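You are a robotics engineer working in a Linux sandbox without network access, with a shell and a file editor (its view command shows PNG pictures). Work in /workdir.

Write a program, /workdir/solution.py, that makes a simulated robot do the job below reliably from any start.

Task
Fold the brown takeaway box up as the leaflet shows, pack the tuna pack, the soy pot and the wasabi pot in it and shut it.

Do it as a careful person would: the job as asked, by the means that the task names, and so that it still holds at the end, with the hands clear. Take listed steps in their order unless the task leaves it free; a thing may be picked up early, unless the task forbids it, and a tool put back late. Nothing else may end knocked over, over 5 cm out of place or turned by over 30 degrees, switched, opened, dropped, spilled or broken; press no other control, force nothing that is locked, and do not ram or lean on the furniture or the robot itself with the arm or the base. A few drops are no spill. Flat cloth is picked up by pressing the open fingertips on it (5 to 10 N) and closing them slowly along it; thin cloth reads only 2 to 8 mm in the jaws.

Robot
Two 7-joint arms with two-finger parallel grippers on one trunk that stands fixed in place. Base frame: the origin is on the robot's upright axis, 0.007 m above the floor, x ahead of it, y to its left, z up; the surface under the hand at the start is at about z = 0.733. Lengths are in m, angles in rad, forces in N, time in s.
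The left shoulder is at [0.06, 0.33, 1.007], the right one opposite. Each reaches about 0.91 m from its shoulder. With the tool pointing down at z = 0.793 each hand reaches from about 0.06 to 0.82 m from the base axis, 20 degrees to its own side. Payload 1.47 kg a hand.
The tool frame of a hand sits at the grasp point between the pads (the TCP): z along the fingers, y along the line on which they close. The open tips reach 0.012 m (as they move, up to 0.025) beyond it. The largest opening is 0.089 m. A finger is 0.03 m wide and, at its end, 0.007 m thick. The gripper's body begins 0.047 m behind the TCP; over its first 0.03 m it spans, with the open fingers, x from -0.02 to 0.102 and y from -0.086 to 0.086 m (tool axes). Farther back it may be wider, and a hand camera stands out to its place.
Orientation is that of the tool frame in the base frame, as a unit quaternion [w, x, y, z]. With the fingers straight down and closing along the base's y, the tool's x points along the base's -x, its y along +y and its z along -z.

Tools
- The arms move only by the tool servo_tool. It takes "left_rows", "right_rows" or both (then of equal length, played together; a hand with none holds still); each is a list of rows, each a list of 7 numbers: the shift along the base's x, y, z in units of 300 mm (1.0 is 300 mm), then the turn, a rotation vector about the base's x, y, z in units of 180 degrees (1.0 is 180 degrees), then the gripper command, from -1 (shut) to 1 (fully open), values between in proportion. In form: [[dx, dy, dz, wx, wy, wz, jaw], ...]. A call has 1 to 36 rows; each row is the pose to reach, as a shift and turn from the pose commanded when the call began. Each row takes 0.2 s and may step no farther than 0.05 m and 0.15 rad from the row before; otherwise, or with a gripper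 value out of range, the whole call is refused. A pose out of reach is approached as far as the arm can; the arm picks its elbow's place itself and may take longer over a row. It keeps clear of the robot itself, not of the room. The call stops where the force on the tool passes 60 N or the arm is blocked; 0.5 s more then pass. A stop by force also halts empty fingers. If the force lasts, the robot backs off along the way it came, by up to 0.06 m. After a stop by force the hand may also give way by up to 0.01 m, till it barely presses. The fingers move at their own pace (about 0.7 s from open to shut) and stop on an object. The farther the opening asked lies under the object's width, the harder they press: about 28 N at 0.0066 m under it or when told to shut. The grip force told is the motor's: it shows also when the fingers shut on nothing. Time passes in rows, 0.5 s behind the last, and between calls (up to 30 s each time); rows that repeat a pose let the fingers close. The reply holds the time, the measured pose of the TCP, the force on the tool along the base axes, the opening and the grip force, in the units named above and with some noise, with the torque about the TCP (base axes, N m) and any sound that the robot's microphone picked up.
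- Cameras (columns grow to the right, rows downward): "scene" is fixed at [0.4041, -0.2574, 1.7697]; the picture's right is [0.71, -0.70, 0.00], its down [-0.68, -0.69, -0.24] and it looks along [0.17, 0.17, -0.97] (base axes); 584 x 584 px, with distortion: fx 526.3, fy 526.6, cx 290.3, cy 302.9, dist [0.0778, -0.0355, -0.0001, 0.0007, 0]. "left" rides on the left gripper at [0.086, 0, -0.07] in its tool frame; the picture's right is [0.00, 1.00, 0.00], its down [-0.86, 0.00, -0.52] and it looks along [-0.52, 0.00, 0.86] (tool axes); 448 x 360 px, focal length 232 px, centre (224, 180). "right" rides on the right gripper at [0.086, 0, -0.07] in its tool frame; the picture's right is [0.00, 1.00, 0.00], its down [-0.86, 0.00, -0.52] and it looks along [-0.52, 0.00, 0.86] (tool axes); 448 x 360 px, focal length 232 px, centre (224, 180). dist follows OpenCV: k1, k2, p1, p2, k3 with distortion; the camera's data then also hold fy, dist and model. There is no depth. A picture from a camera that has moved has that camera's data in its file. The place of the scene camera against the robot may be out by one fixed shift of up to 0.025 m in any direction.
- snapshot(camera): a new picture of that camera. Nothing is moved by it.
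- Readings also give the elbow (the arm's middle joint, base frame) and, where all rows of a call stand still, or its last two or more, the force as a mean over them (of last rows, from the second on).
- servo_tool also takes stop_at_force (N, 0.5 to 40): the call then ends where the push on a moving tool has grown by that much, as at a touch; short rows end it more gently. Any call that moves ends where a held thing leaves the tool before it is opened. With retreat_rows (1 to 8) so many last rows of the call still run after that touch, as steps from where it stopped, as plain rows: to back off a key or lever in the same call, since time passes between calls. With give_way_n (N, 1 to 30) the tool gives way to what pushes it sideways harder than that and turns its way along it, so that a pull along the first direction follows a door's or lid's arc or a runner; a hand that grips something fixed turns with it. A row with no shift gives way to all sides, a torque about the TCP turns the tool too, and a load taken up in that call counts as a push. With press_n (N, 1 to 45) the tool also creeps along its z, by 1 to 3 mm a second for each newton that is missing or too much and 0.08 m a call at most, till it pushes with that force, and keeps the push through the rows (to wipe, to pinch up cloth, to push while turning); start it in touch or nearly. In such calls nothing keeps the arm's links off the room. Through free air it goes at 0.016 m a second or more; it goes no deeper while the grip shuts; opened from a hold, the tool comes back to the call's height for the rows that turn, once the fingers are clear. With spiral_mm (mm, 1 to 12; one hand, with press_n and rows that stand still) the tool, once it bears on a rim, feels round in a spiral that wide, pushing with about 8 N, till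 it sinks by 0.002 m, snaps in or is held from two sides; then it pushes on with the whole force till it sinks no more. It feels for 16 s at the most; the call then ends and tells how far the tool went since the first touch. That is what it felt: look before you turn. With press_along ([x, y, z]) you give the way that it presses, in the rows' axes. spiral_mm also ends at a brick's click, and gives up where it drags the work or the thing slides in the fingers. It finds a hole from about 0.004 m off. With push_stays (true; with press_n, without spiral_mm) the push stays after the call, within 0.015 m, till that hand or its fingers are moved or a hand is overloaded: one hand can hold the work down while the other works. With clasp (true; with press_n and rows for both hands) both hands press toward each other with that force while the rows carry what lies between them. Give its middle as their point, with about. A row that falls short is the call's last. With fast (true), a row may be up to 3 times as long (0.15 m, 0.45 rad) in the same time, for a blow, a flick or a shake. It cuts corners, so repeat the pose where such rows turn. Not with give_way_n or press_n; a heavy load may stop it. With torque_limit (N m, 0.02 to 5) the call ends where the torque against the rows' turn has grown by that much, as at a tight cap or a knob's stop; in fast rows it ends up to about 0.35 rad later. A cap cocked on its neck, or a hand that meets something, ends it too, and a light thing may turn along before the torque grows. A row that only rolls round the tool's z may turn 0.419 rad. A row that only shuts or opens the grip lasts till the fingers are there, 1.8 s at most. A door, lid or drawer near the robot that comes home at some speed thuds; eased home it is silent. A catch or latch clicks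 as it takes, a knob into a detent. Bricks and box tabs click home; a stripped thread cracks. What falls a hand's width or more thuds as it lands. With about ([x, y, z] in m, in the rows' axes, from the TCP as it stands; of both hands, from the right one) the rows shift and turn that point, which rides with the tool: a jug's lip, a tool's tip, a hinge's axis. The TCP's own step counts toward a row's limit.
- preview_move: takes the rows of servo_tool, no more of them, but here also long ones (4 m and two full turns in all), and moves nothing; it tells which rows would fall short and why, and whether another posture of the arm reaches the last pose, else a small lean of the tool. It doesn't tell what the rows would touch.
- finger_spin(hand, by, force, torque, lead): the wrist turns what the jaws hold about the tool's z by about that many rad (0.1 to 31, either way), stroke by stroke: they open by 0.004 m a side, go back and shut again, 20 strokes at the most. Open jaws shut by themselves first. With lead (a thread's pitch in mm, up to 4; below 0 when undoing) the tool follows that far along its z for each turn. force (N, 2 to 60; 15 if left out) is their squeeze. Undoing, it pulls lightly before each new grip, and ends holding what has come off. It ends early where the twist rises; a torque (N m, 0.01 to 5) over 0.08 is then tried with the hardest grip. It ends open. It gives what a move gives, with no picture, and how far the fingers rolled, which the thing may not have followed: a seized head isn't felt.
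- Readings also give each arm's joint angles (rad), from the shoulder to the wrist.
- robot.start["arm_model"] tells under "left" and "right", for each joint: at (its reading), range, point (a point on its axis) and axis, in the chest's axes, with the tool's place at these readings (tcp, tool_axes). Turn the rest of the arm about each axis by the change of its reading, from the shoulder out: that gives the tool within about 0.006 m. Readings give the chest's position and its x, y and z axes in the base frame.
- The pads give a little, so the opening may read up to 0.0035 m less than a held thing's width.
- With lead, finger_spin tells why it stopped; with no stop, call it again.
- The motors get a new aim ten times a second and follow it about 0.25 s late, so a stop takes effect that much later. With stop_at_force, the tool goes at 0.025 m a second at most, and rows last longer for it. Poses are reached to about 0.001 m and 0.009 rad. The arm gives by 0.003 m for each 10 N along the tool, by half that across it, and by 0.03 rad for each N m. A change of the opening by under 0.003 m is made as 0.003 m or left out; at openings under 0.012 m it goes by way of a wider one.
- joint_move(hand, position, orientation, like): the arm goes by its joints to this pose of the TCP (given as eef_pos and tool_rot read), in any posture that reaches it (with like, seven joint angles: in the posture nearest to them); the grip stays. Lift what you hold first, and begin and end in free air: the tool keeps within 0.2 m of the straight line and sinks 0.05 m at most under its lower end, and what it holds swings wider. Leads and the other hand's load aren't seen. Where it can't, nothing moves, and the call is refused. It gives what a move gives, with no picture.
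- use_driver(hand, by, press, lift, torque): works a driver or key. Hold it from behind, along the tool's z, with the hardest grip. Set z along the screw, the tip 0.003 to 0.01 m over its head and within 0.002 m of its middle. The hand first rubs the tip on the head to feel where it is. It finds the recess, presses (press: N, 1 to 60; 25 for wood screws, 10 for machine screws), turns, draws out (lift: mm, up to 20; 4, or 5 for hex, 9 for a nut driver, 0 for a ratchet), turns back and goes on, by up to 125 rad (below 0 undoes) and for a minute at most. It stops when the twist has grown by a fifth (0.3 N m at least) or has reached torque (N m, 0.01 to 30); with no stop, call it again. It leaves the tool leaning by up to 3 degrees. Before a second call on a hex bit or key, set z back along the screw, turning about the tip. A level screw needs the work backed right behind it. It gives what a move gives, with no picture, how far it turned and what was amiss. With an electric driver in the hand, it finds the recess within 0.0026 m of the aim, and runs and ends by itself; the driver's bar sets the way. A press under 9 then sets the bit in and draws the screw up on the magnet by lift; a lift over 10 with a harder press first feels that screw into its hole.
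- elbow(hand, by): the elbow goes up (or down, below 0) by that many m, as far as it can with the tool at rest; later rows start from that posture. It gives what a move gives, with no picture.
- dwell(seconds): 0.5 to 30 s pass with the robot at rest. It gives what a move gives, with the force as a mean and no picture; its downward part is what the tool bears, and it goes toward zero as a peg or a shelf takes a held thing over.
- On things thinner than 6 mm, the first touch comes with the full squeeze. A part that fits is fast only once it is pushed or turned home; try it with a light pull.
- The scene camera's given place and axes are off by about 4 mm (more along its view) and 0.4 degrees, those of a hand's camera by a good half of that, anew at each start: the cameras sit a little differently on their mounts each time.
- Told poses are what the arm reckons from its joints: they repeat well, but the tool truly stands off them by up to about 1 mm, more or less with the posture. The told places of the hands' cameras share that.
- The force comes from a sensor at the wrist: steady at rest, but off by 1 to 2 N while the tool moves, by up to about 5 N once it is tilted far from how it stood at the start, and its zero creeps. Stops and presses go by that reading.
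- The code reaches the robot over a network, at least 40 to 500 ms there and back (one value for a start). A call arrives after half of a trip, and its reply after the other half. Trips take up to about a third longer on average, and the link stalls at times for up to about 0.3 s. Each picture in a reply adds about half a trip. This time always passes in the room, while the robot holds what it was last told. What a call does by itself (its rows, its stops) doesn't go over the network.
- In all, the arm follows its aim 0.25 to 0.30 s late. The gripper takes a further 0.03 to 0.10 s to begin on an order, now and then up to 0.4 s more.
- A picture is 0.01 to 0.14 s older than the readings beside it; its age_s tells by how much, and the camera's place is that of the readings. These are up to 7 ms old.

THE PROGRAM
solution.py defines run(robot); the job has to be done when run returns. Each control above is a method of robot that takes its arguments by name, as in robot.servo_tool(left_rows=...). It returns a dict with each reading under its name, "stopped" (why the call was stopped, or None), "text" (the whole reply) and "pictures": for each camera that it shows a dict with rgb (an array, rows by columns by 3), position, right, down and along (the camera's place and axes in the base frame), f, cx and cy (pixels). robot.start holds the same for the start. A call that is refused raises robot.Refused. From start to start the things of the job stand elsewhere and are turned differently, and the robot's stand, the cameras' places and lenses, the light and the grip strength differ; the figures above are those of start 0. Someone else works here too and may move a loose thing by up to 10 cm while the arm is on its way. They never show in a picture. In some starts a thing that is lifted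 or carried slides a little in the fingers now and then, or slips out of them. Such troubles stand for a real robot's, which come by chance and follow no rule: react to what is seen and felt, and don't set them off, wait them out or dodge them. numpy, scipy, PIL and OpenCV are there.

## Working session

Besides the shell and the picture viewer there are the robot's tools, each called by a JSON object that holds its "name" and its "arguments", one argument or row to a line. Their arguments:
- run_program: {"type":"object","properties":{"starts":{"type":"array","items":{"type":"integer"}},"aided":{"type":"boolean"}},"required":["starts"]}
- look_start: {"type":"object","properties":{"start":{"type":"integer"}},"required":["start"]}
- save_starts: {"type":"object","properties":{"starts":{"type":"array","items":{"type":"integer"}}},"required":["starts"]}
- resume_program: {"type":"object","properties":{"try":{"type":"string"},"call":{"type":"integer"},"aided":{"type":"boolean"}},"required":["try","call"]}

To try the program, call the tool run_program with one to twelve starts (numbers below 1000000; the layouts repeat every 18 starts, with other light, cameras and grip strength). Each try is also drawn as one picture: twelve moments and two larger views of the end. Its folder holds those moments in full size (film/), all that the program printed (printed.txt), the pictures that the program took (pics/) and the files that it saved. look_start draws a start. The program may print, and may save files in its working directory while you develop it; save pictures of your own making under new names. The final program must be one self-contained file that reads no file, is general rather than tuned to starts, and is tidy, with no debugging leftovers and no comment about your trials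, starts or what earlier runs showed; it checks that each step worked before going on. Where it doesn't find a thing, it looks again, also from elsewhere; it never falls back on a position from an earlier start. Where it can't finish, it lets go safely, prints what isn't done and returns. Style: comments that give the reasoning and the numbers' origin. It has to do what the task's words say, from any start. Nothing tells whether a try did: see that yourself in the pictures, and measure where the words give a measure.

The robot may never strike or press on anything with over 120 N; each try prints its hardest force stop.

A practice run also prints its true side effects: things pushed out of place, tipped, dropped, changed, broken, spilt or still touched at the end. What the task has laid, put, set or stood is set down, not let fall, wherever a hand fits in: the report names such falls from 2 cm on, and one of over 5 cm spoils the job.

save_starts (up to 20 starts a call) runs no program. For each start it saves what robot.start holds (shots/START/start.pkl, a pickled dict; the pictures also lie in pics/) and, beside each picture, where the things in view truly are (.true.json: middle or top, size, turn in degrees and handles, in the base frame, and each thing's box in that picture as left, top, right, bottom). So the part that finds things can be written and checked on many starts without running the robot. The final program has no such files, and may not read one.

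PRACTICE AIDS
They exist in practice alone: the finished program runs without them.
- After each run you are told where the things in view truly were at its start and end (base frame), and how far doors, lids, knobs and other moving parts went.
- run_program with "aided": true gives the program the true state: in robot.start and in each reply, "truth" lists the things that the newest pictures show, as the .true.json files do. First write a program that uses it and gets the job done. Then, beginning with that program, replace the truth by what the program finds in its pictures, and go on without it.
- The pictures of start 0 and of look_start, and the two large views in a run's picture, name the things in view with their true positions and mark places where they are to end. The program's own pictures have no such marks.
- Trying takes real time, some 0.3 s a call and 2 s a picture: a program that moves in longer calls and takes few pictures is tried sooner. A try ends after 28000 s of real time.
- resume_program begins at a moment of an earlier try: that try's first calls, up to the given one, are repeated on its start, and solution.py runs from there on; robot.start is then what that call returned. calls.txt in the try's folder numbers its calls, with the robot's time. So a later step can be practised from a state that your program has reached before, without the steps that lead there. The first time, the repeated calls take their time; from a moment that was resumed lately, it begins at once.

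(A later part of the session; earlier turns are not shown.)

```bash
cd /workdir && cat src/b_vision.py
```

```text
# ------------------------------------------------------------------------------------ vision

class View:
    """A picture with its camera. `mounts` holds each camera's error: a shift and a small turn."""

    def __init__(self, camera, picture, mounts):
        self.camera, self.picture, self.mounts = camera, picture, mounts
        self.axes = np.array([picture[key] for key in ("right", "down", "along")])
        self.rgb = cv2.GaussianBlur(picture["rgb"].astype(np.float32), (0, 0), 0.7) + 5
        # Card has about 0.45 more of this than the grey table, in any light and any shade.
        self.warmth = np.log(self.rgb[..., 0] / self.rgb[..., 2])
        self.light = np.log(self.rgb.mean(axis=2))

    def eye(self):
        return self.picture["position"] + self.mounts[self.camera][:3] @ self.axes

    def seen(self, points):
        """Points in the camera's own axes."""
        d = (points - self.eye()) @ self.axes.T
        return d + np.cross(d, self.mounts[self.camera][3:])

    def pixel_size(self, points):
        return np.abs(self.seen(points)[..., 2]) / self.picture["f"]

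    def sample(self, layer, points):
        """A layer of the picture at a 2-D array of points; NaN for those out of sight."""
        c, d = self.picture, self.seen(points)
        depth = np.maximum(d[..., 2], 1e-4)
        x, y = np.clip(d[..., 0] / depth, -1.2, 1.2), np.clip(d[..., 1] / depth, -1.2, 1.2)
        k1, k2, p1, p2, k3 = c.get("dist", np.zeros(5))
        r2 = x * x + y * y
        radial = 1 + r2 * (k1 + r2 * (k2 + r2 * k3))
        u = c["cx"] + c["f"] * (x * radial + 2 * p1 * x * y + p2 * (r2 + 2 * x * x))
        v = c["cy"] + c.get("fy", c["f"]) * (y * radial + p1 * (r2 + 2 * y * y) + 2 * p2 * x * y)
        return cv2.remap(layer, np.float32(u - 0.5), np.float32(v - 0.5), cv2.INTER_LINEAR,
                         borderValue=(np.nan,) * 3)


def level_grid(middle, half, cell):
    """A square grid of points round a middle, rows along x and columns along y."""
    steps = np.arange(-round(half / cell), round(half / cell) + 1) * cell
    return middle + steps[:, None, None] * X + steps[None, :, None] * Y


def outline_in(view, box):
    """The edge samples that bound the box in this view: their numbers, places, directions, the
    way out of the card across the line of sight, and how far the card's thickness shows that way."""
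    places, directions, normals = box.edges()
    eye = view.eye()
    out = unit(np.cross(directions, places - eye))
    margin = np.maximum(0.004, 3 * view.pixel_size(places))[:, None]
    ahead, behind = (box.covers(eye, places + way * margin * out) for way in (1, -1))
    out[ahead] *= -1
    keep = (ahead != behind) & ~box.covers(eye, places + 0.0003 * out)
    keep &= np.isfinite(view.sample(view.light, places[None])[0])
    return (np.flatnonzero(keep), places[keep], directions[keep], out[keep],
            CARD / 2 * np.abs(dot(normals, out))[keep])


def search_box(box, views, reach, turn):
    """Moves the box to the place within this reach and turn where its outline best parts warm
    from grey; good to about one cell."""
    cell = 0.005
    middle, steps = box.point([0, 0, CARD]), round(reach / cell)
    turns = np.arange(-turn, turn + 1, 2.0)
    score = np.zeros((len(turns), 2 * steps + 1, 2 * steps + 1), np.float32)
    for view in views:
        _, places, _, out, _ = outline_in(view, box)
        eye, pair = view.eye(), []
        for way in (-1, 1):     # a point just inside and one just outside, cast on the table
            rays = (places + way * 1.3 * cell * out - eye)[::2]
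            pair.append(eye + rays * (middle[2] - eye[2]) / np.minimum(rays[:, 2:], -1e-6) - middle)
        pairs = np.stack(pair, axis=1)
        pairs = pairs[np.linalg.norm(pairs, axis=2).max(axis=1) < 0.44]
        warmth = view.sample(view.warmth, level_grid(middle, 0.45 + steps * cell, cell))
        windows = np.lib.stride_tricks.sliding_window_view(warmth, score.shape[1:])
        for k, angle in enumerate(turns):
            for inside, outside in np.rint((pairs @ rot(Z, angle).T + 0.45) / cell).astype(int):
                step = windows[inside[0], inside[1]] - windows[outside[0], outside[1]]
                score[k] += np.fmin(np.fmax(step, 0.05), 0.3)
    moves = np.stack(np.meshgrid(turns, *[np.arange(-steps, steps + 1) * cell] * 2, indexing="ij"), -1)
    score -= np.abs(moves) @ [0.05, 20, 20]     # of equally good places, take the nearest
    for key, change in zip(("yaw", "x", "y"), moves.reshape(-1, 3)[score.argmax()]):
        box[key] += change


def match_edges(view, box, reach):
    """Seeks the card's edge near each sample of the outline. Gives the samples' numbers, the
    planes of sight on which they were found (camera axes), the thickness shown and the accuracy."""
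    numbers, places, directions, out, thickness = outline_in(view, box)
    if not len(numbers):
        return numbers, places, thickness, thickness
    pixel = view.pixel_size(places)[:, None]
    offsets = np.linspace(-1, 1, 41) * np.maximum(reach, 2.5 * pixel)
    line = places[:, None] + (thickness[:, None] + offsets)[..., None] * out[:, None]

    def beside(layer, by):
        points = line + by[..., None] * out[:, None]
        return np.mean([view.sample(layer, points + t * directions[:, None])
                        for t in (-0.0017, 0, 0.0017)], axis=0)

    gap = np.maximum(1.5 * pixel, reach / 8)
    step = np.nan_to_num(beside(view.warmth, -gap) - beside(view.warmth, gap))
    # Where it is much darker outside, that is a black finger in front of the card.
    step[beside(view.light, 2 * gap + 0.002) < beside(view.light, -2 * gap) - 0.8] = 0
    best = step.argmax(axis=1)
    height = step.max(axis=1)
    close = np.abs(offsets - offsets[np.arange(len(best)), best][:, None]) < 1.5 * gap
    # Blur shifts a step in warmth toward its darker side; weighting by the light undoes that.
    step = np.nan_to_num(step * close * np.exp(beside(view.light, gap) + beside(view.light, -gap)))
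    weight = np.maximum(step - 0.7 * step.max(axis=1, keepdims=True), 0) + 1e-9
    found = (line * weight[..., None]).sum(axis=1) / weight.sum(axis=1)[:, None]
    planes = unit(np.cross(view.seen(found), view.seen(found + 0.01 * directions)))
    planes *= np.sign(dot(planes, view.seen(found + 0.01 * out)))[:, None]
    good = (height > 0.14) & (best > 1) & (best < 39)
    return numbers[good], planes[good], thickness[good], np.hypot(0.0005, 0.6 * pixel[good, 0])


# How far the cameras may sit from their told places (m) and axes (rad), by the robot's data sheet.
MOUNT_PLAY = {"scene": [0.015] * 3 + [0.007] * 3, **dict.fromkeys(HANDS, [0.0025] * 3 + [0.004] * 3)}


def fit_box(box, views, play, calibrate=False):
    """Fits the entries named in `play` (with how far each may be out), and on request the
    cameras' mounts, to the card's edges. Gives how uncertain each entry still is."""
    mounts = views[0].mounts
    cameras = list(mounts) if calibrate else []
    start = np.concatenate([[box[key] for key in play]] + [mounts[camera] for camera in cameras])
    spread = np.concatenate([list(play.values())] + [MOUNT_PLAY[camera] for camera in cameras])

    def errors(change, matches):
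        values = start + change * spread
        box.update(zip(play, values))
        mounts.update(zip(cameras, values[len(play):].reshape(-1, 6)))
        places = box.edges()[0]
        misfit = np.concatenate([(dot(view.seen(places[numbers]), planes) + thickness) / accuracy
                                 for view, (numbers, planes, thickness, accuracy) in zip(views, matches)])
        # Cauchy's loss, so that the edges of an arm in the way count for little.
        return np.concatenate([np.sign(misfit) * np.sqrt(2 * np.log1p(misfit ** 2 / 2)), 2 * change])

    change = np.zeros(len(start))
    for reach in (0.012, 0.007, 0.004, 0.003):
        matches = [match_edges(view, box, reach) for view in views]
        result = least_squares(errors, change, args=(matches,), x_scale="jac", ftol=1e-4, max_nfev=20)
        change = result.x
        errors(change, matches)
    dev.fit(views, matches, result)  #DEV
    return dict(zip(play, 2 * spread * np.sqrt(np.diag(np.linalg.inv(result.jac.T @ result.jac)))))


def shows_at(box, views, name, angle):
    """Whether there is card where a panel would be at another angle, and where the box as it is
    thought to be has none."""
    places = Box(box, **{name: angle}).edges()[0][EDGE_PANEL == list(PANELS).index(name)]
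    places = 0.7 * places + 0.3 * places.mean(axis=0)
    excess = np.concatenate([(view.sample(view.warmth, places[None])[0] - grey_warmth(view))
                             [~box.covers(view.eye(), places)] for view in views])
    dev.say("    shows", name, (excess > 0.25).sum(), (excess <= 0.25).sum())  #DEV
    return (excess > 0.25).sum() > (excess <= 0.25).sum() + 5


def table_front(views, z):
    """The table's front edge as (x at y = 0, slope): the longest straight step from the dark
    floor to the lighter top."""
    cell, middle = 0.004, np.array([0.35, -0.1, z])
    grid = level_grid(middle, 0.45, cell)
    steps = np.zeros(grid.shape[:2], np.float32)
    for view in views:
        blue = np.log(view.sample(view.rgb, grid)[..., 2])
        warmth = view.sample(view.warmth, grid)
        grey = np.abs(warmth - grey_warmth(view)) < 0.17
        steps[3:-3] += np.nan_to_num(np.clip(blue[6:] - blue[:-6], 0, 0.7)) * grey[6:]
    ys, columns = grid[0, :, 1], np.arange(grid.shape[1])
    lines = [(x, slope) for x in np.arange(0.12, 0.56, cell) for slope in np.arange(-0.4, 0.4, 0.01)]
    return max(lines, key=lambda line: steps[
        np.rint((line[0] + line[1] * ys - grid[0, 0, 0]) / cell).astype(int), columns].sum())


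def grey_warmth(view):
    """The warmth of grey things in this picture: they are the coolest of what is not dark."""
    return np.percentile(view.warmth[view.light > np.median(view.light) - 0.3], 15)


TUNA, SOY, WASABI = GOODS = ("tuna pack", "soy pot", "wasabi pot")


class Thing(NamedTuple):
    middle: np.ndarray
    along: np.ndarray       # the direction of its length
    length: float
    width: float


def find_goods(view, middle, half, grey):
    """The goods seen in a level square at their half height: a red block, a black and a green
    disc. `grey` is the table's colour in this camera."""
    cell = 0.001
    grid = level_grid(middle, half, cell)
    r, g, b = np.moveaxis(view.sample(view.rgb, grid) / grey, -1, 0)
    masks = {TUNA: (r > 1.55 * g) & (b > 0.72 * g),
             WASABI: (g > 1.15 * r) & (g > 1.7 * b),
             SOY: (g < 0.5) & (r < 1.5 * g) & (g < 1.5 * b)}
    unseen = cv2.dilate(np.uint8(np.isnan(g)), np.ones((5, 5))) > 0
    found = {}
    for name, mask in masks.items():
        mask = cv2.morphologyEx(np.uint8(mask), cv2.MORPH_CLOSE, disc(7))
        mask = cv2.morphologyEx(mask, cv2.MORPH_OPEN, disc(7))
        blobs = [cv2.convexHull(c) for c in cv2.findContours(mask, cv2.RETR_EXTERNAL, cv2.CHAIN_APPROX_NONE)[0]
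                 if cv2.contourArea(c) > 250 and not unseen[c[:, 0, 1], c[:, 0, 0]].any()]
        # A label may part a thing in two.
        blobs += [cv2.convexHull(np.vstack([a, c])) for i, a in enumerate(blobs) for c in blobs[:i]]
        best = 1.0
        for blob in blobs:
            corners = cv2.boxPoints(cv2.minAreaRect(blob))[:, ::-1] * cell
            short, long = sorted(np.diff(corners[:3], axis=0), key=np.linalg.norm)
            length, width = np.linalg.norm(long), np.linalg.norm(short)
            shape = np.array([length, width, cv2.contourArea(blob) * cell ** 2 / (length * width)])
            usual = (0.102, 0.051, 0.95) if name == TUNA else (0.048, 0.046, 0.8)
            misfit = np.abs((shape - usual) / (0.018, 0.014, 0.1)).max()
            if misfit < best:
                best = misfit
                found[name] = Thing(grid[0, 0] + [*corners.mean(axis=0), 0], unit([*long, 0]), length, width)
    return found


def disc(size):
    return cv2.getStructuringElement(cv2.MORPH_ELLIPSE, (size, size))
```

```bash
cd /workdir && cat src/d_job.py src/g_run.py src/z_dev.py
```

```text
# --------------------------------------------------------------------------------------- job

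TABLE_GUESS = 0.74          # the table's height as told, till it has been touched
CAMERA_ON_HAND = np.array([0.086, 0, -0.07])
TIP_GIVE = 0.0007           # how far the fingertips give before a touch is felt
TRAY_FLOOR, GOODS_HEIGHT = 0.004, 0.02

# How the hands stand at the box. The left one works from the front and the right one from the
# lid's end, leaning apart so that both fit over it.
LEFT_HOLDING = leaning(Y, 45, -Y)
LEFT_FOLDING = leaning(Y, 22, X)
LEFT_UPRIGHT = leaning(Y, 0, X)
RIGHT_HOLDING = leaning(-Y, 20, -Y)
RIGHT_FOLDING = leaning(-Y, 10, -Y)
RIGHT_UPRIGHT = leaning(-Y, 0, -Y)


def looking_down(eye, heading):
    """The pose that puts a hand's camera at a point, on the given side of the hand; the lean
    takes up most of the camera's slant."""
    camera = rot(Z, heading) @ X
    R = leaning(-camera, 20, camera)
    return Pose(eye - R @ CAMERA_ON_HAND, R, 0.0)


class Job:
    def __init__(self, robot):
        self.robot, self.arms = robot, Arms(robot)
        self.mounts = {camera: np.zeros(6) for camera in MOUNT_PLAY}
        self.box = Box(dict.fromkeys(PANELS, 0.0), x=0.55, y=-0.1, z=TABLE_GUESS, yaw=0.0, scale=1.0)
        self.creases = {}       # crease: the angle it should rest at, and how far that may be out
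        self.cameras = HANDS    # the scene camera is of no use till its true place is known
        self.grey = {}          # camera: the table's colour in it

    def at(self, point, R, w=0.0, spot=(0, 0)):
        """A pose of the fingertips, given in the box's axes."""
        return tips_at(self.box.point(point), self.box.axes() @ R, w, spot)

    def way(self, direction):
        return self.box.axes() @ direction

    # ---------------------------------------------------------------------------- looking

    def look(self, cameras):
        return [View(camera, self.robot.snapshot(camera=camera)["pictures"][camera], self.mounts)
                for camera in cameras]

    def expect(self, angle, play, *creases):
        self.creases.update(dict.fromkeys(creases, (angle, play)))

    def locate(self):
        """Finds the box anew near where it was."""
        views = self.look(self.cameras)
        self.box.update({name: angle for name, (angle, _) in self.creases.items()})
        dev.keep(self, views)  #DEV
        play = {"x": 0.02, "y": 0.02, "yaw": 5, **{name: p for name, (_, p) in self.creases.items()}}
        search_box(self.box, views, 0.04, 10)
        doubt = fit_box(self.box, views, play)
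        dev.located(self, doubt)  #DEV
        return views

    def folded(self, angle, play, *creases):
        """Looks whether panels that were to come to this angle have truly left their places."""
        before = Box(self.box)
        self.expect(angle, play, *creases)
        views = self.locate()
        stayed = [name for name in creases if shows_at(self.box, views, name, before[name])]
        for name in stayed:
            self.expect(before[name], 15, name)
        return not stayed

    def survey(self):
        """Finds the blank, the goods and the table's edge, and from them the place to work at."""
        poses = {"left": looking_down([0.58, 0.17, TABLE_GUESS + 0.43], 0),
                 "right": looking_down([0.56, -0.3, TABLE_GUESS + 0.43], 0)}
        for hand in HANDS:
            self.arms.unwind(hand, poses[hand])
        self.arms.move(poses, rest=0.6)
        views = self.look(CAMERAS)
        search_box(self.box, views[:2], 0.3, 180)
        fit_box(self.box, views[:2], {"x": 0.02, "y": 0.02, "z": 0.02, "yaw": 5})
        self.box["yaw"] = wrap(self.box["yaw"])
        dev.located(self, None)  #DEV
        for view in views:
            _, places, _, out, _ = outline_in(view, self.box)
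            self.grey[view.camera] = np.nanmedian(view.sample(view.rgb, (places + 0.02 * out)[None])[0], axis=0)
        self.front = table_front(views, self.box["z"])
        level = self.box["z"] + TRAY_FLOOR + GOODS_HEIGHT / 2
        self.goods = find_goods(views[0], np.array([0.55, 0.15, level]), 0.3, self.grey["left"])
        dev.goods(self.goods)  #DEV
        # The goods lie in a row on a tray that reaches about 0.085 m to either side of them and
        # 0.055 m beyond.
        ends = [self.goods[name].middle for name in (TUNA, WASABI)]
        row = unit(ends[1] - ends[0])
        self.tray_y = min(end[1] for end in ends) - 0.055 * abs(row[1]) - 0.085 * abs(row[0])
        dev.say("front", self.front, "tray", self.tray_y)  #DEV

    def work_place(self, y, behind_edge):
        edge = self.front[0] + self.front[1] * y
        return np.array([np.clip(0.46, edge + behind_edge, edge + 0.22), y, 0.0])

    def place_blank(self):
        """Slides the blank square to the robot and clear of the tray, where both arms reach it.
        A fingertip in each of two opposite notches cages it, however slippery it is."""
        goal = self.work_place(min(-0.15, self.tray_y - 0.23), 0.135)
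        # For each hand: the notch, a spot on the card beside it, the way out of it, the tool's axes.
        notches = {"left": ([-0.0855, 0.163, 0], [-0.09, 0.115, CARD], [-0.01, 0.01, 0], leaning(-X, 0, -Y)),
                   "right": ([0.115, -0.163, 0], [0.11, -0.115, CARD], [0.014, -0.008, 0], leaning(-X, 14, -Y))}
        spots = {"left": (0, -FINGER_THICK), "right": (0, FINGER_THICK)}
        for _ in range(3):
            start = np.array([self.box[key] for key in ("x", "y", "yaw")])
            cards = {hand: self.at(card, R, 0, spots[hand]) for hand, (_, card, _, R) in notches.items()}
            self.arms.move({hand: card.shifted(0.05 * Z) for hand, card in cards.items()})
            heights = {hand: self.arms.touch_down(hand, card, 0.02) for hand, card in cards.items()}
            dev.log("touch", "both", np.array(list(heights.values())) * 1000)  #DEV
            ways = {}
            for hand, (notch, _, out, R) in notches.items():
                # The tips are rounded, and ride up on the card unless they bear on the table.
                seated = self.at(notch, R, 0, spots[hand]).shifted((heights[hand] - 0.0015) * Z)
                beside = seated.shifted(self.way(out))
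                ways[hand] = [cards[hand].shifted(0.012 * Z), beside.shifted(0.012 * Z), beside, beside, seated]
            self.arms.move(ways, step=0.007, rest=0.4)
            dev.log("caged", "both")  #DEV
            self.box["z"] += heights["left"] + TIP_GIVE
            ways = {hand: [] for hand in HANDS}
            for t in np.linspace(0, 1, 9)[1:]:
                x, y, yaw = start + (goal - start) * t
                # The front corners are drawn back from the tray first, and then kept off it.
                over = y + 0.2 * cosd(yaw) + 0.1 * abs(sind(yaw)) - (self.tray_y - 0.02)
                y -= max(over, 0) * min(1, 3 * t)
                for hand in HANDS:
                    turned = self.arms.aim[hand].swung(self.box.point([0, 0, 0]), Z, yaw - start[2])
                    ways[hand].append(turned.shifted([x - start[0], y - start[1], 0]))
            self.arms.move(ways, step=0.012, rest=0.4)
            dev.log("dragged", "both")  #DEV
            self.arms.move({hand: self.arms.relaxed(hand).shifted(0.01 * Z) for hand in HANDS}, step=0.008)
            self.box.update(zip(("x", "y", "yaw"), goal))
            self.overlook(0.3, -45, 0)
            self.locate()
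            dev.say("goal", goal)  #DEV
            if np.hypot(self.box["x"] - goal[0], self.box["y"] - goal[1]) < 0.012 and abs(self.box["yaw"]) < 3:
                return
        raise Trouble("the blank would not slide to the work place")

    def overlook(self, height, left_heading, right_heading):
        self.arms.move({"left": looking_down(self.box.point([0, 0.13, height]), left_heading),
                        "right": looking_down(self.box.point([0, -0.26, height]), right_heading)}, rest=0.6)

    def calibrate(self):
        """Seen from two heights and two sides, the flat blank shows how the cameras truly sit."""
        views = []
        for stand in ((0.3, -45, 0), (0.2, 10, 60), (0.2, -100, -90)):
            self.overlook(*stand)
            views += self.look(CAMERAS)
        dev.keep(self, views)  #DEV
        seen = Box(self.box)
        search_box(seen, views[2::3], 0.04, 0)
        self.mounts["scene"][:3] = views[2].axes @ (self.box.point([0, 0, 0]) - seen.point([0, 0, 0]))
        fit_box(self.box, views, {"x": 0.02, "y": 0.02, "z": 0.0005, "yaw": 5, "scale": 0.02}, calibrate=True)
        self.cameras = CAMERAS
        dev.located(self, None)  #DEV
        dev.say(self.box["scale"], {k: np.round(v * 1000, 1) for k, v in self.mounts.items()})  #DEV


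def run(robot):
    job = dev.begin(robot)  #DEV
    for name in STEPS:
        if dev.stage(job, name):  #DEV
            try:
                getattr(job, name)()
            except Trouble as e:
                dev.log("TROUBLE " + str(e), "both"); job.look(CAMERAS); break
    dev.stage(job, 'end')  #DEV
STEPS = 'survey place_blank calibrate fold_near_side fold_far_side fold_back_ears fold_front_ears crease_front right_sides raise_front lock_front bring_box_near crease_lid fold_wing_and_flap pack_all tuck_wing press_lid'.split()

import pickle, base64, traceback
np.set_printoptions(precision=4, suppress=True, linewidth=220)
class Spy:
    def __init__(s, r): s.r = r; s.start = r.start; s.Refused = r.Refused; dev.note(r.start)
    def __getattr__(s, k):
        f = getattr(s.r, k)
        def g(**a):
            dev.n += 1
            try: rep = f(**a)
            except s.Refused as e: dev.say('   REFUSED', k, str(e)[:300]); raise
            dev.note(rep)
            if k not in ('snapshot', 'preview_move'):
                odd = [l[:200] for l in rep['text'].split('\n') if not l.startswith(('t:', 'stops so far', 'left_', 'right_', 'chest', 'left joints allow', 'right joints allow')) and 'as much as was asked' not in l]
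                if odd: dev.say('   !', dev.n, odd)
                if any('out of reach' in l for l in odd): dev.say({h: rep[h + '_joint angles'] for h in HANDS})
                dev.trace.append((dev.n, {k: v for k, v in rep.items() if k.startswith(('left_', 'right_')) or k == 't'}, dev.ang()))
            return rep
        return g
SHORT = {'left side': 'far side', 'right side': 'near side', 'left front ear': 'far front ear', 'right front ear': 'near front ear', 'left back ear': 'far back ear', 'right back ear': 'near back ear', 'front wall': 'front', 'wall top': 'top', 'inner wall': 'inner', 'back wall': 'back', 'lid': 'lid', 'lid flap': 'flap', 'left lid wing': 'far wing', 'right lid wing': 'near wing'}
def abbr(k): return ''.join(w[0] for w in k.split()) if ' ' in k else k[:3]
class dev:
    n = 0; T = {}; LOG = open('log.txt', 'w'); trace = []; told = {}
    def say(*a): print(*a, file=dev.LOG, flush=True)
    def note(rep):
        for t in dev.T.values(): t['old'] = True
        for t in rep.get('truth', []):
            k = t['name'].replace('brown takeaway box ', ''); dev.T[SHORT.get(k, k)] = dict(t)
    def ang(): return {k: t['now'] for k, t in sorted(dev.T.items()) if 'now' in t}
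    def changes():
        out = []
        for k, v in dev.ang().items():
            if abs(v - dev.told.get(k, 0)) >= 1.5: out.append(f'{abbr(k)}={v:.0f}'); dev.told[k] = v
        return ' '.join(out)
    def off():
        b = dev.T.get('brown takeaway box'); B = dev.job.box
        if not b: return ''
        e = B.local(np.array(b['centre'])) * 1000
        return f"box{'~' if b.get('old') else ''}({e[0]:.1f},{e[1]:.1f},{e[2]-1.5:.1f},{wrap(b['yaw']-180-B['yaw']):.1f}" + (f",tilt {b['tilt']})" if b.get('tilt') else ')')
    def log(tag, hand=None, *more):
        A = dev.job.arms; s = ''
        for h in (HANDS if hand == 'both' else [hand] if hand else []):
            e = (A.measured(h).p - A.aim[h].p) * 1000; F = A.force(h)
            s += f" {h[0].upper()} e({e[0]:.0f},{e[1]:.0f},{e[2]:.0f}) F({F[0]:.1f},{F[1]:.1f},{F[2]:.1f}) w{A.measured(h).w*1000:.1f}"
        dev.say(f'{dev.n} {tag}{s}', dev.off(), dev.changes(), *more)
    def fit(views, matches, result):
        k = np.cumsum([0] + [len(m[0]) for m in matches])
        dev.q = ' '.join(f'{v.camera[0]}{(np.abs(result.fun[a:b]) < 1.5).sum()}/{b - a}' for v, a, b in zip(views, k, k[1:]))
    def keep(job, views):
        pickle.dump((dict(job.box), dict(job.creases), {k: v.copy() for k, v in job.mounts.items()}, [(v.camera, v.picture) for v in views], dev.T, job.grey), open(f'look{dev.n:03d}.pkl', 'wb'))
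    def located(job, doubt):
        B = job.box
        dev.say(f"{dev.n}  LOC ({B['x']:.3f},{B['y']:.3f},{B['yaw']:.1f})", dev.off(), dev.q, *([f"+-({doubt['x']*1000:.1f},{doubt['y']*1000:.1f},{doubt['yaw']:.2f})"] + [f"{abbr(k)}:{B[k]:.0f}/{dev.ang().get(k, -99):.0f}" for k in job.creases if k in doubt and doubt[k] < 1.5 and job.creases[k][1] > 3] if doubt else []))
    def goods(found):
        for k, g in found.items():
            t = dev.T.get(k)
            dev.say('   ', k, g.middle[:2], np.round([g.length * 1000, g.width * 1000], 1), *([np.round((g.middle - t['centre']) * 1000, 1), t['size'], round(wrap(np.degrees(np.arctan2(g.along[1], g.along[0])) - t['yaw'], 180), 1) if k == TUNA else ''] if t else []))
    def begin(robot):
        job = dev.job = Job(Spy(robot)); dev.on = STATE is None
        if STATE:
            dev.n, d, a, dev.T = pickle.loads(base64.b64decode(STATE))
            job.box = Box(d.pop('box')); job.goods = {k: Thing(*v) for k, v in d.pop('goods').items()}; job.__dict__.update(d)
            job.arms.aim = {h: Pose(*v) for h, v in a[0].items()}; job.arms.zero = a[1]; job.arms.told = {h: Pose(*v) for h, v in a[-1 if len(a) > 2 else 0].items()}
        return job
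    def stage(job, name):
        if name == FIRST: dev.on = True
        if not dev.on: return False
        d = {k: v for k, v in job.__dict__.items() if k not in ('robot', 'arms')}; d['box'] = dict(job.box); d['goods'] = {k: tuple(v) for k, v in d.get('goods', {}).items()}
        pickle.dump((dev.n, d, ({h: tuple(p) for h, p in job.arms.aim.items()}, job.arms.zero, {h: tuple(p) for h, p in job.arms.told.items()}), dev.T), open(f'state_{name}.pkl', 'wb'))
        pickle.dump(dev.trace, open('trace.pkl', 'wb'))
        dev.say(f"== {name} call {dev.n} t {job.arms.reply['t']}", dev.off(), ' '.join(f'{abbr(k)}={v:.0f}' for k, v in dev.ang().items() if abs(v) > 1.5))
        if name == LAST: dev.on = False
        return dev.on
```

```bash
cd /workdir && cat src/e_fold.py
```

```text
    # ---------------------------------------------------------------------------- folding

    def hold(self, hand, x, y, R, w=0.0, force=20):
        """Pins the card to the table with the lowest part of the fingertips."""
        spot = -np.sign(np.round(R[2, :2], 2)) * [0.011, w / 2 + FINGER_THICK]
        self.arms.press(hand, self.at([x, y, CARD], R, w, spot), force)

    def peel_blank(self):
        """Nothing gets under flat card. So the near side is pinned while a pad, pushing on the far
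        edge, lifts the rest of the blank by friction: that creases the near side enough to leave
        its edge in the air."""
        arms, push = self.arms, 12
        pinning, pad = rot(Z, 30) @ LEFT_HOLDING, leaning(X, 3.5, -Y)
        edge = self.at([SIDE_X + WALL + 0.005, 0, 0], pad, 0.08, (0, -0.04))
        arms.move({"left": self.at([-0.108, 0, 0.1], pinning), "right": edge.shifted(0.07 * Z)})
        self.hold("left", -0.111, 0.006, pinning)
        arms.touch_down("right", edge, 0.006)
        across = self.way(X)
        arms.go("right", arms.aim["right"].shifted(-0.007 * across), step=0.004, rest=0.2)
        pinned = arms.aim["left"]
        arms.push({"right": -push * across - 2 * Z, "left": 0.6 * push * across - 22 * Z})
        dev.log("peel push", "both")  #DEV
        radius = 2 * SIDE_X + WALL - (arms.measured("right").p - arms.aim["right"].p) @ across
        crease = arms.aim["right"].shifted(-radius * across)
        way = [arms.aim["right"].shifted(z * Z) for z in (0.002, 0.005, 0.01)]
        for angle in (15, 30, 44):
            arms.go("right", way + [crease.shifted(radius * raised(across, a)) for a in (angle - 7, angle)], step=0.015)
            way, felt = [], arms.force("right") @ raised(across, angle)
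            dev.log(f"peel {angle}", "right")  #DEV
            if felt < 1:
                break
            radius -= (push - felt) / STIFFNESS
        arms.go("right", crease.shifted(radius * raised(across, angle)), rest=2)
        arms.go("right", [crease.shifted(radius * raised(across, angle * k)) for k in (0.8, 0.6, 0.4)], step=0.03)
        arms.move({"right": arms.aim["right"].shifted(0.025 * across), "left": pinned}, step=0.008, rest=0.2)
        arms.rise("left", 0.03, step=0.01)
        arms.move({"left": self.at([-0.1, 0.02, 0.08], pinning), "right": self.at([0.05, -0.2, 0.14], RIGHT_UPRIGHT)})
        self.expect(12, 10, "near side")

    def bend(self, crease, outward, depth, camera, start, peak, w=0.0):
        """The right hand gets under a panel's raised edge and pushes the panel over to `peak`
        degrees: with the pad of its outer finger if `w` opens it, else with the shut fingers."""
        R = leaning(outward, 15, camera)
        spot = (0, np.sign(R[:, 1] @ outward) * (w / 2 if w else -FINGER_THICK))
        floor = 0.0015 if w else 0.0035     # of the pushing edge, when the fingers skim the table
        lever = depth - 0.012               # hands and box give about 1 mm a newton, the crease takes 5 N

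        def at(out, z):
            return self.at([*crease, z] + outward * out, R, w, spot)

        def pushing(angle):
            return at(lever * cosd(angle) + CARD / 2 * sind(angle),
                      max(floor, lever * sind(angle) + CARD / 2 * (1 - cosd(angle))))

        arms = self.arms
        arms.go("right", [at(depth + 0.015, depth + 0.015), at(depth + 0.012, floor + 0.012)], rest=0.4)
        arms.tare("right")
        arms.go("right", [at(depth + 0.008, floor)] + [pushing(a) for a in range(start, 81, 10)], step=0.005, rest=0.2)
        dev.log("bend 80", "both")  #DEV
        if np.linalg.norm(arms.force("right")) > 12:    # caught end-on at the edge: going on would crush it
            peak = 80
        arms.go("right", [pushing(a) for a in np.linspace(80, peak, 9)], step=0.008, rest=0.4)
        for _ in range(2):      # makes up for the arm's give; a crease takes its set in some seconds
            missing = np.clip(pushing(peak).p - arms.measured("right").p, -0.006, 0.006)
            arms.go("right", arms.aim["right"].shifted(missing), step=0.003, rest=0.4 if w else 2)
        dev.log("bend peak", "both")  #DEV
        arms.go("right", [pushing(a) for a in np.linspace(peak, 60, 5)] + [at(0.025 + w / 2, depth + 0.02)], step=0.015)
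        dev.log("bend rest")  #DEV

    def stand_side(self, side):
        """Bends a side whose edge is in the air till it stands by itself; gives whether it does.
        On the way its ears meet the flat walls and are levered outward."""
        name, ears = SIDE_NAME[side] + " side", [f"{SIDE_NAME[side]} {end} ear" for end in ("front", "back")]
        self.hold("left", -side * 0.04, -0.004, LEFT_HOLDING, force=26)
        self.locate()
        if self.box[name] < 4:
            self.arms.rise("left", 0.07)
            return False
        self.bend((side * SIDE_X, -0.02), side * X, WALL, -Y, 0, 90, w=0.04)
        self.bend((side * SIDE_X, -0.02), side * X, WALL, -Y, 20, 156)
        self.arms.move({"left": [self.arms.relaxed("left").shifted(0.03 * Z), self.at([0, 0.05, 0.1], LEFT_HOLDING, 0.05)],
                        "right": [self.at([side * 0.12, -0.12, 0.1], RIGHT_UPRIGHT), self.at([0.08, -0.16, 0.12], RIGHT_UPRIGHT)]})
        self.expect(-15, 15, *ears)
        return self.folded(87, 6, name)

    def fold_near_side(self):
        for _ in range(4):
            self.peel_blank()
            self.arms.move({"left": self.at([0.04, 0, 0.05], LEFT_HOLDING),
                            "right": self.at([-0.13, -0.16, 0.1], RIGHT_UPRIGHT)})
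            if self.stand_side(NEAR):
                return
        raise Trouble("the near side would not come up")

    def swing(self, hand, path, angle):
        """One hand has the near side in its jaws and swings the blank up along `path` against a
        panel that the other pins, which leaves that panel with its edge in the air."""
        arms, other = self.arms, HANDS[hand == "left"]
        if not 0.001 < arms.grip(hand, 0) < 0.006:
            raise Trouble("the jaws did not close on the near side")
        grip = arms.aim[hand]
        arms.go(hand, [path(grip, a) for a in np.linspace(0, angle, 10)], rest=2)
        dev.log("swing", "both")  #DEV
        arms.go(hand, [path(grip, a) for a in np.linspace(angle, 0.45 * angle, 4)])
        arms.move({hand: [path(grip, a) for a in np.linspace(0.45 * angle, 0, 5)],
                   other: [arms.relaxed(other).shifted(z * Z) for z in np.linspace(0, 0.035, 5)]})
        arms.grip(hand, 0.04)
        dev.log("swung")  #DEV

    def fold_far_side(self):
        arms = self.arms
        jaws = rot(Y, -15) @ leaning(Y, 30, -Y)
        arms.go("left", self.at([-0.105, 0.055, 0.08], jaws, 0.05))
        arms.go("right", self.at([0.108, -0.05, 0.06], RIGHT_HOLDING))
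        self.hold("right", 0.108, -0.05, RIGHT_HOLDING)
        arms.go("left", self.at([-0.093, 0.03, 0.025], jaws, 0.04))
        near, far, axis = self.box.point([-SIDE_X, 0, CARD / 2]), self.box.point([SIDE_X, 0, CARD / 2]), self.way(Y)

        def path(grip, angle):      # the hand turns less than the floor, to stay off the other one
            return grip.swung(near, axis, 0.4 * angle).shifted(far + rot(axis, angle) @ (near - far) - near)

        self.swing("left", path, 50)
        self.expect(20, 10, "far side")
        self.expect(78, 8, "near side")
        arms.move({"left": [self.at([-0.105, 0.055, 0.08], jaws, 0.04), self.at([-0.04, 0.02, 0.09], LEFT_HOLDING)],
                   "right": self.at([0.14, -0.12, 0.11], RIGHT_UPRIGHT)})
        if not self.stand_side(FAR):
            raise Trouble("the far side would not come up")
        self.expect(81, 8, "far side")

    def fold_ear(self, hand, side, end, R, start, peak):
        """Sweeps an ear round its upright crease with shut fingers; gives whether it was felt."""
        half_x, half_y = np.abs(R[:2, :2]) @ [FINGER_WIDE, FINGER_THICK]

        def pushing(angle):     # the fingers' nearest corner lies on the ear, 42 mm from its crease
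            x = 0.091 - 0.042 * sind(angle) + half_x * np.clip(2 * cosd(angle), -1, 1)
            y = EAR_Y + 0.042 * cosd(angle) + (half_y + CARD / 2) * np.clip(2 * sind(angle), 0, 1)
            return self.at([side * x, end * y, 0.03], R)

        self.arms.go(hand, [pushing(start).shifted(0.05 * Z), pushing(start)], rest=0.4)
        self.arms.tare(hand)
        self.arms.go(hand, [pushing(a) for a in np.linspace(start, peak, 16)], step=0.01, rest=4)
        dev.log("ear peak", hand)  #DEV
        self.arms.go(hand, [pushing(a) for a in np.linspace(peak, 70, 5)] + [pushing(70).shifted(0.05 * Z)], step=0.02)
        dev.log("ear rest")  #DEV
        return self.folded(0.6 * peak, 8, f"{SIDE_NAME[side]} {'front' if end > 0 else 'back'} ear")

    def fold_back_ears(self):
        self.hold("left", 0, 0.048, LEFT_HOLDING, 0.06)
        self.arms.go("right", self.at([0.13, -0.2, 0.12], RIGHT_FOLDING))
        self.locate()
        for side in (FAR, NEAR):
            if not self.fold_ear("right", side, -1, RIGHT_FOLDING, -45, 140):
                raise Trouble("a back ear would not fold")

    def fold_front_ears(self):
        arms = self.arms
        arms.rise("left", 0.04)
        arms.go("left", self.at([0, 0.13, 0.1], LEFT_HOLDING, 0.06))
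        arms.move({"left": self.at([0.05, 0.17, 0.1], LEFT_FOLDING), "right": self.at([0, -0.04, 0.09], RIGHT_HOLDING, 0.06)})
        self.hold("right", 0, -0.05, RIGHT_HOLDING, 0.06)
        self.locate()
        for side in (FAR, NEAR):
            if not self.fold_ear("left", side, 1, LEFT_FOLDING, -45, 140):
                raise Trouble("a front ear would not fold")

    def crease_front(self):
        arms = self.arms
        arms.rise("right", 0.04)
        arms.move({"left": self.at([-0.02, 0.15, 0.1], LEFT_HOLDING),
                   "right": [self.at([x, -0.07, 0.09], RIGHT_HOLDING, 0.05) for x in (0, -0.09)]})
        self.locate()
        self.hold("left", -0.02, 0.143, LEFT_HOLDING)
        arms.go("right", self.at([-SIDE_X, -0.05, 0.025], RIGHT_HOLDING, 0.05))
        crease, axis = self.box.point([0, END_Y, CARD / 2]), self.way(-X)
        self.swing("right", lambda grip, angle: grip.swung(crease, axis, angle), 38)
        self.expect(12, 6, "front")
        arms.move({"left": self.at([0, 0.2, 0.12], LEFT_FOLDING),
                   "right": [self.at([-0.09, -0.07, 0.09], RIGHT_HOLDING, 0.05), self.at([0, -0.04, 0.09], RIGHT_HOLDING, 0.06)]})
        self.hold("right", 0, -0.05, RIGHT_HOLDING, 0.06)
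        self.locate()

    def right_sides(self):
        """A worn crease stays wherever it is left within some degrees, and the sides have been
        pulled outward since; the front wall only locks over upright ones."""
        for side in (FAR, NEAR):
            def at(out, z):
                return self.at([side * (SIDE_X + CARD / 2 + FINGER_WIDE + out), 0.04, z], LEFT_FOLDING)

            self.arms.go("left", [at(0.025, 0.085), at(0.025, 0.03)])
            self.arms.go("left", at(-0.003, 0.03), step=0.008, rest=2)
            dev.log("nudge", "left")  #DEV
            self.arms.go("left", [at(0.01, 0.03), at(0.01, 0.085)], step=0.02)
        self.expect(87, 5, "near side", "far side")
        self.arms.go("left", self.at([0, 0.2, 0.12], LEFT_FOLDING))
        self.locate()

    def raise_front(self):
        """Lifts the front wall and folds its upper part in over the ears."""
        R = leaning(Y, 15, X)

        def at(out, z):
            return self.at([0, END_Y + out, z], R, 0, (0, FINGER_THICK))

        def pushing(angle):
            lever = np.interp(angle, [20, 60], [0.1, 0.092])
            return at(lever * cosd(angle) + CARD / 2 * sind(angle),
                      max(0.005, lever * sind(angle) + CARD / 2 * (1 - cosd(angle))))

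        arms = self.arms
        arms.go("left", [at(0.12, 0.1), at(0.12, 0.008)])
        arms.go("left", [pushing(a) for a in range(0, 91, 10)], step=0.008)
        dev.log("front 90", "left")  #DEV
        over = [at(-0.044 * sind(a) + CARD / 2 * cosd(a), 0.0535 + 0.04 * cosd(a)) for a in (23, 35, 53, 65)]
        # Pressed down close behind the wall's top, the first of its two creases takes a set too.
        flat = [at(-0.03, 0.064), at(-0.022, 0.058), at(-0.021, 0.053), at(-0.021, 0.045)]
        arms.go("left", over, step=0.005)
        dev.log("over", "left")  #DEV
        arms.go("left", flat, step=0.004, rest=4)
        dev.log("flat", "left")  #DEV
        arms.go("left", [at(-0.025, 0.07), at(0, 0.09), at(0.07, 0.09)], step=0.015)
        dev.log("rest")  #DEV

    def lock_front(self):
        """The open jaws roll the inner wall down over the ears and squeeze it home."""
        def outer_pad(out, z, lean, w):
            return self.at([0, END_Y + CARD / 2 + out, z], leaning(Y, lean, X), w, (0, -w / 2))

        arms = self.arms
        arms.go("left", [outer_pad(0.1, 0.07, 52, 0.055), outer_pad(0.085, 0.04, 52, 0.055)])
        roll = [(0.03, 0.04, 52, 0.055), (0.002, 0.04, 52, 0.055), (0.001, 0.04, 25, 0.05),
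                (0.001, 0.038, 0, 0.045), (0.001, 0.025, 0, 0.037), (0.001, 0.013, 0, 0.028)]
        arms.go("left", [outer_pad(*pose) for pose in roll], step=0.008, turn=0.1)
        dev.log("roll", "left")  #DEV
        arms.go("left", outer_pad(0, 0.009, 0, 0.02), rest=0.4)
        dev.log("squeeze", "left")  #DEV
        arms.go("left", outer_pad(-0.007, 0.009, 0, 0), rest=0.4)
        dev.log("squeeze", "left", arms.reply["left_finger_force"])  #DEV
        arms.rise("right", 0.02)
        dev.log("free", "left")  #DEV
        for force in (45, 60):
            if arms.measured("left").w > 0.012:
                arms.squeeze("left", force)
                dev.log(f"squeeze {force}", "left")  #DEV
        if arms.measured("left").w > 0.012:
            raise Trouble("the inner wall would not go home")
        arms.grip("left", 0.03)
        arms.rise("left", 0.07)
        arms.press("left", self.at([0, 0.087, RIM], LEFT_UPRIGHT), 28, 0.012)
        dev.log("seat", "left")  #DEV
        arms.rise("left", 0.03)
        self.expect(90, 1, "front", "near side", "far side", "near front ear", "far front ear")
        self.expect(93, 3, "top")
        self.expect(87, 3, "inner")

    def grip_front(self):
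        self.arms.go("left", [self.at([0, 0.088, z], LEFT_UPRIGHT, 0.04) for z in (0.08, 0.014)])
        if not 0.006 < self.arms.grip("left", 0) < 0.013:
            raise Trouble("the jaws did not close on the front wall")

    def bring_box_near(self):
        """With the front wall up there is room to draw the box to where the left hand reaches its lid."""
        arms = self.arms
        self.grip_front()
        arms.rise("right", 0.03)
        arms.go("right", [self.at([0, -0.05, 0.09], RIGHT_HOLDING, 0.06), self.at([0, -0.2, 0.14], RIGHT_FOLDING)])
        goal = self.work_place(min(-0.14, self.tray_y - 0.125), 0.11)
        middle = self.box.point([0, 0, 0])
        grip = arms.aim["left"].swung(middle, Z, -self.box["yaw"]).shifted((goal - middle) * [1, 1, 0])
        arms.move({"left": grip, "right": arms.aim["right"].shifted((goal - middle) * [1, 1, 0])}, step=0.012, rest=0.4)
        self.box.update(zip(("x", "y", "yaw"), goal))
        self.locate()

    def crease_lid(self):
        arms = self.arms
        for side in (FAR, NEAR):
            self.fold_ear("right", side, -1, RIGHT_FOLDING, 55, 150)
        arms.rise("right", 0.1)
        across, grip, tip = self.way(X), arms.aim["left"], 35
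        foot, hinge = self.box.point([0, END_Y + CARD / 2, 0]), np.array([0, -END_Y, CARD / 2])

        def tipped(pose, angle=tip):
            return pose.swung(foot, -across, angle)

        def on_lid(x, out, rise, w, slant=0):
            along = raised(-Y, rise)
            return self.at(hinge + x * X + out * along, frame(-along * cosd(slant) - X * sind(slant), X), w)

        arms.go("right", tipped(on_lid(0.11, 0.31, -2, 0.07)))
        arms.go("left", [tipped(grip, a) for a in np.linspace(0, tip, 6)])
        for side, slant, peak in ((FAR, 0, 60), (NEAR, -20, 104)):
            arms.go("right", [tipped(on_lid(side * 0.108, out, -2, 0.07, slant)) for out in (0.29, 0.186)], step=0.03)
            if not 0.001 < arms.grip("right", 0) < 0.006:
                raise Trouble("the jaws did not close on a wing")
            dev.log("wing pinch", "right")  #DEV
            wing, along = on_lid(side * 0.108, 0.186, -2, 0, slant), self.way(raised(-Y, -2))
            crease = self.box.point(hinge + side * WING_X * X)
            twist = [tipped(wing.swung(crease, side * along, a)) for a in np.linspace(0, peak, 9)]
            arms.go("right", twist, rest=2)
            dev.log("wing twist", "right")  #DEV
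            arms.go("right", twist[:3:-1])
            arms.grip("right", 0.03)
            arms.go("right", arms.aim["right"].shifted(0.105 * self.way(raised(-Y, tip - 2))))
        arms.go("right", [tipped(on_lid(0, out, -2, 0.07)) for out in (0.29, 0.235)], step=0.03)
        if not 0.001 < arms.grip("right", 0) < 0.006:
            raise Trouble("the jaws did not close on the flap")

        def on_flap(rise, fold):
            crease = self.box.point(hinge + (WALL + LID) * raised(-Y, rise))
            return on_lid(0, 0.235, rise, 0).swung(crease, -across, fold)

        angles = np.linspace(tip, 0, 8)
        arms.move({"left": [tipped(grip, a) for a in angles],
                   "right": [tipped(on_flap(tip - a, -4), a) for a in angles]}, step=0.02)
        arms.go("right", [on_flap(a, -4) for a in np.linspace(tip, 93, 8)], step=0.03, rest=4)
        dev.log("back up", "right")  #DEV
        arms.go("right", [on_flap(a, 0) for a in np.linspace(93, 25, 8)], step=0.03)
        twist = [on_flap(25, a) for a in np.linspace(0, 60, 7)]
        arms.go("right", twist, step=0.025, rest=2)
        arms.go("right", twist[:2:-1])
        arms.grip("right", 0.05)
        arms.go("right", arms.aim["right"].shifted(-0.06 * arms.aim["right"].R[:, 2]))
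        arms.grip("left", 0.04)
        arms.move({"left": self.at([0, 0.1, 0.14], LEFT_UPRIGHT, 0.04), "right": self.at([0.1, -0.36, 0.22], RIGHT_UPRIGHT)})
        dev.log("lid creased")  #DEV
        self.expect(25, 10, "back")
        self.expect(-2, 3, "lid")
        self.expect(30, 8, "far wing", "flap")
        self.expect(54, 8, "near wing")
        self.locate()

    def fold_wing_and_flap(self):
        arms = self.arms
        arms.go("left", [self.at([0, -0.05, 0.14], LEFT_HOLDING), self.at([-0.02, -0.19, 0.11], LEFT_HOLDING)])
        self.hold("left", -0.02, -0.182, LEFT_HOLDING)
        dev.log("lid held", "left")  #DEV
        self.bend((WING_X, -0.255), X, TUCK, -Y, 0, 163)
        arms.go("right", self.at([0.1, -0.38, 0.09], RIGHT_UPRIGHT))
        self.bend((0, -(END_Y + WALL + LID)), -Y, TUCK, X, 0, 121)
        arms.go("right", arms.aim["right"].shifted(0.15 * Z - 0.05 * self.way(Y)))
        arms.rise("left", 0.15, step=0.02)
        arms.go("left", self.at([0, 0.1, 0.18], LEFT_HOLDING))
        arms.unwind("right", self.at([0, -0.38, 0.26], RIGHT_FOLDING))
        self.expect(68, 6, "flap")
        if not self.folded(96, 6, "far wing"):
            raise Trouble("the far wing or the flap would not fold")
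```

```bash
cd /workdir && cat src/f_pack.py
```

```text
    # ---------------------------------------------------------------------------- packing

    def see_goods(self, middle, half):
        level = self.box["z"] + TRAY_FLOOR + GOODS_HEIGHT / 2
        found = find_goods(self.look(["left"])[0], np.array([*middle[:2], level]), half, self.grey["left"])
        dev.goods(found)  #DEV
        return found

    def pack(self, name, spot):
        arms = self.arms
        eye = self.goods[name].middle + 0.24 * Z
        arms.go("left", looking_down(eye, -90), rest=0.4)
        thing = self.see_goods(eye, 0.2)[name]
        camera = thing.along if name == TUNA else -Y
        if name == SOY:
            camera = np.cross(Z, self.goods[WASABI].middle - thing.middle)
        camera = camera * np.sign(camera @ [0.3, -1, 0])
        wide = thing.width + 0.016
        grip = tips_at(thing.middle - 0.005 * Z, frame(-Z, camera), wide)
        arms.go("left", grip.shifted(0.05 * Z), rest=0.4)
        self.look(["left"])
        arms.go("left", grip, step=0.015)
        width = arms.grip("left", thing.width - 0.008)
        dev.log("grip", "left", arms.reply["left_finger_force"])  #DEV
        down = self.at([*spot, CARD + GOODS_HEIGHT / 2 - 0.005], frame(-Z, -Y), wide).opened(arms.aim["left"].w)
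        arms.go("left", [arms.aim["left"].shifted(0.075 * Z), down.shifted(0.075 * Z)], step=0.025)
        dev.log("carried", "left")  #DEV
        arms.touch_down("left", down, 0.008)
        arms.grip("left", width + 0.009)
        dev.log("set", "left")  #DEV
        arms.rise("left", 0.1, step=0.02)

    def pack_all(self):
        for name, spot in ((TUNA, (-0.032, -0.003)), (SOY, (0.034, -0.033)), (WASABI, (0.034, 0.027))):
            self.pack(name, spot)
        self.arms.go("left", looking_down(self.box.point([0, 0, 0.25]), -90), rest=0.4)
        self.see_goods(self.box.point([0, 0, 0]), 0.15)
        self.locate()

    # --------------------------------------------------------------------------- shutting

    def tuck_wing(self):
        arms, w, lean = self.arms, 0.068, 20
        edge, R = [-0.02, END_Y, RIM], leaning(Y, lean, Y)
        self.grip_front()
        dev.log("squared", "left")  #DEV
        arms.grip("left", 0.04)
        arms.go("left", [self.at([0, 0.088, 0.1], LEFT_UPRIGHT, 0.04), self.at([0, 0.1, 0.12], R, 0.089)])
        arms.press("left", self.at(edge, R, 0.089, (0.001, 0)), 42, 0.011)
        dev.log("held", "left")  #DEV

        def under(y, z):
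            return self.at([-0.078, y, z], leaning(-Y, 30, -Y), w, (-0.014, 0))

        def tucking(angle, part):
            along, outside = raised(-Y, angle), raised(-Y, angle - 90)
            jaws = X * cosd(30 * part) + outside * sind(30 * part)
            fingers = raised(Y, -60)
            fingers = unit(fingers - jaws * (fingers @ jaws))
            R = frame(fingers, np.cross(fingers, jaws))
            on_lid = CARD / 2 - w / 2 * jaws @ outside + 0.014 * abs(R[:, 0] @ outside)
            on_wing = -0.112 + 0.041 * part + w / 2 * jaws[0] - 0.014 * abs(R[0, 0])
            out = np.interp(angle, [105, 150], [0.125, 0.127])
            return self.at([on_wing, -END_Y, WALL + CARD / 2] + out * along + on_lid * outside, R, w)

        lift = [under(-END_Y - CARD / 2 - r * cosd(a), CARD / 2 + r * sind(a))
                for a, r in zip(np.linspace(15, 90, 10), np.linspace(0.208, 0.185, 10))]
        arms.go("right", [under(-0.36, 0.2), under(-0.34, 0.06)] + lift, step=0.025)
        arms.tare("right")
        for angle, part in ((100, 0), (118, 0), (120, 0.5), (122, 1), (130, 1), (138, 1), (147, 1), (148, 0.5), (149, 0)):
            arms.go("right", tucking(angle, part), step=0.012)
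            dev.log(f"tuck {angle}", "right")  #DEV
            if np.linalg.norm(arms.force("right")) > 15:
                raise Trouble("a wing did not go in")
        self.look(CAMERAS)
        stand, sag = arms.relaxed("left"), arms.aim["left"].p - arms.measured("left").p
        sag *= 0.35
        for a in (-10, 0, 10, 20):
            arms.move({"left": stand.swung(self.box.point(edge), self.way(X), a).shifted(sag), "right": tucking(158, 0)}, turn=0.06)
            dev.log(f"tilt {a}", "both")  #DEV
        self.look(CAMERAS)
        for angle in (160, 163, 166, 169, 172):
            arms.go("right", tucking(angle, 0), step=0.008)
            dev.log(f"lid {angle}", "both")  #DEV
        arms.rise("left", 0.002, step=0.005)
        dev.log(f"eased", "both")  #DEV
        arms.go("left", [arms.aim["left"].shifted(self.way([0, 0.03, 0.01])), self.at([0, 0.15, 0.12], R)], step=0.02)
        dev.log(f"away", "right")  #DEV
        for angle in (175, 178, 180, 182, 182, 178, 160, 150, 150, 150):
            arms.go("right", tucking(angle, 0), step=0.008, rest=3)
            dev.log(f"lid {angle}", "right", dev.ang()['back'], dev.ang()['lid'])  #DEV

    def press_lid(self):
        pass
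```

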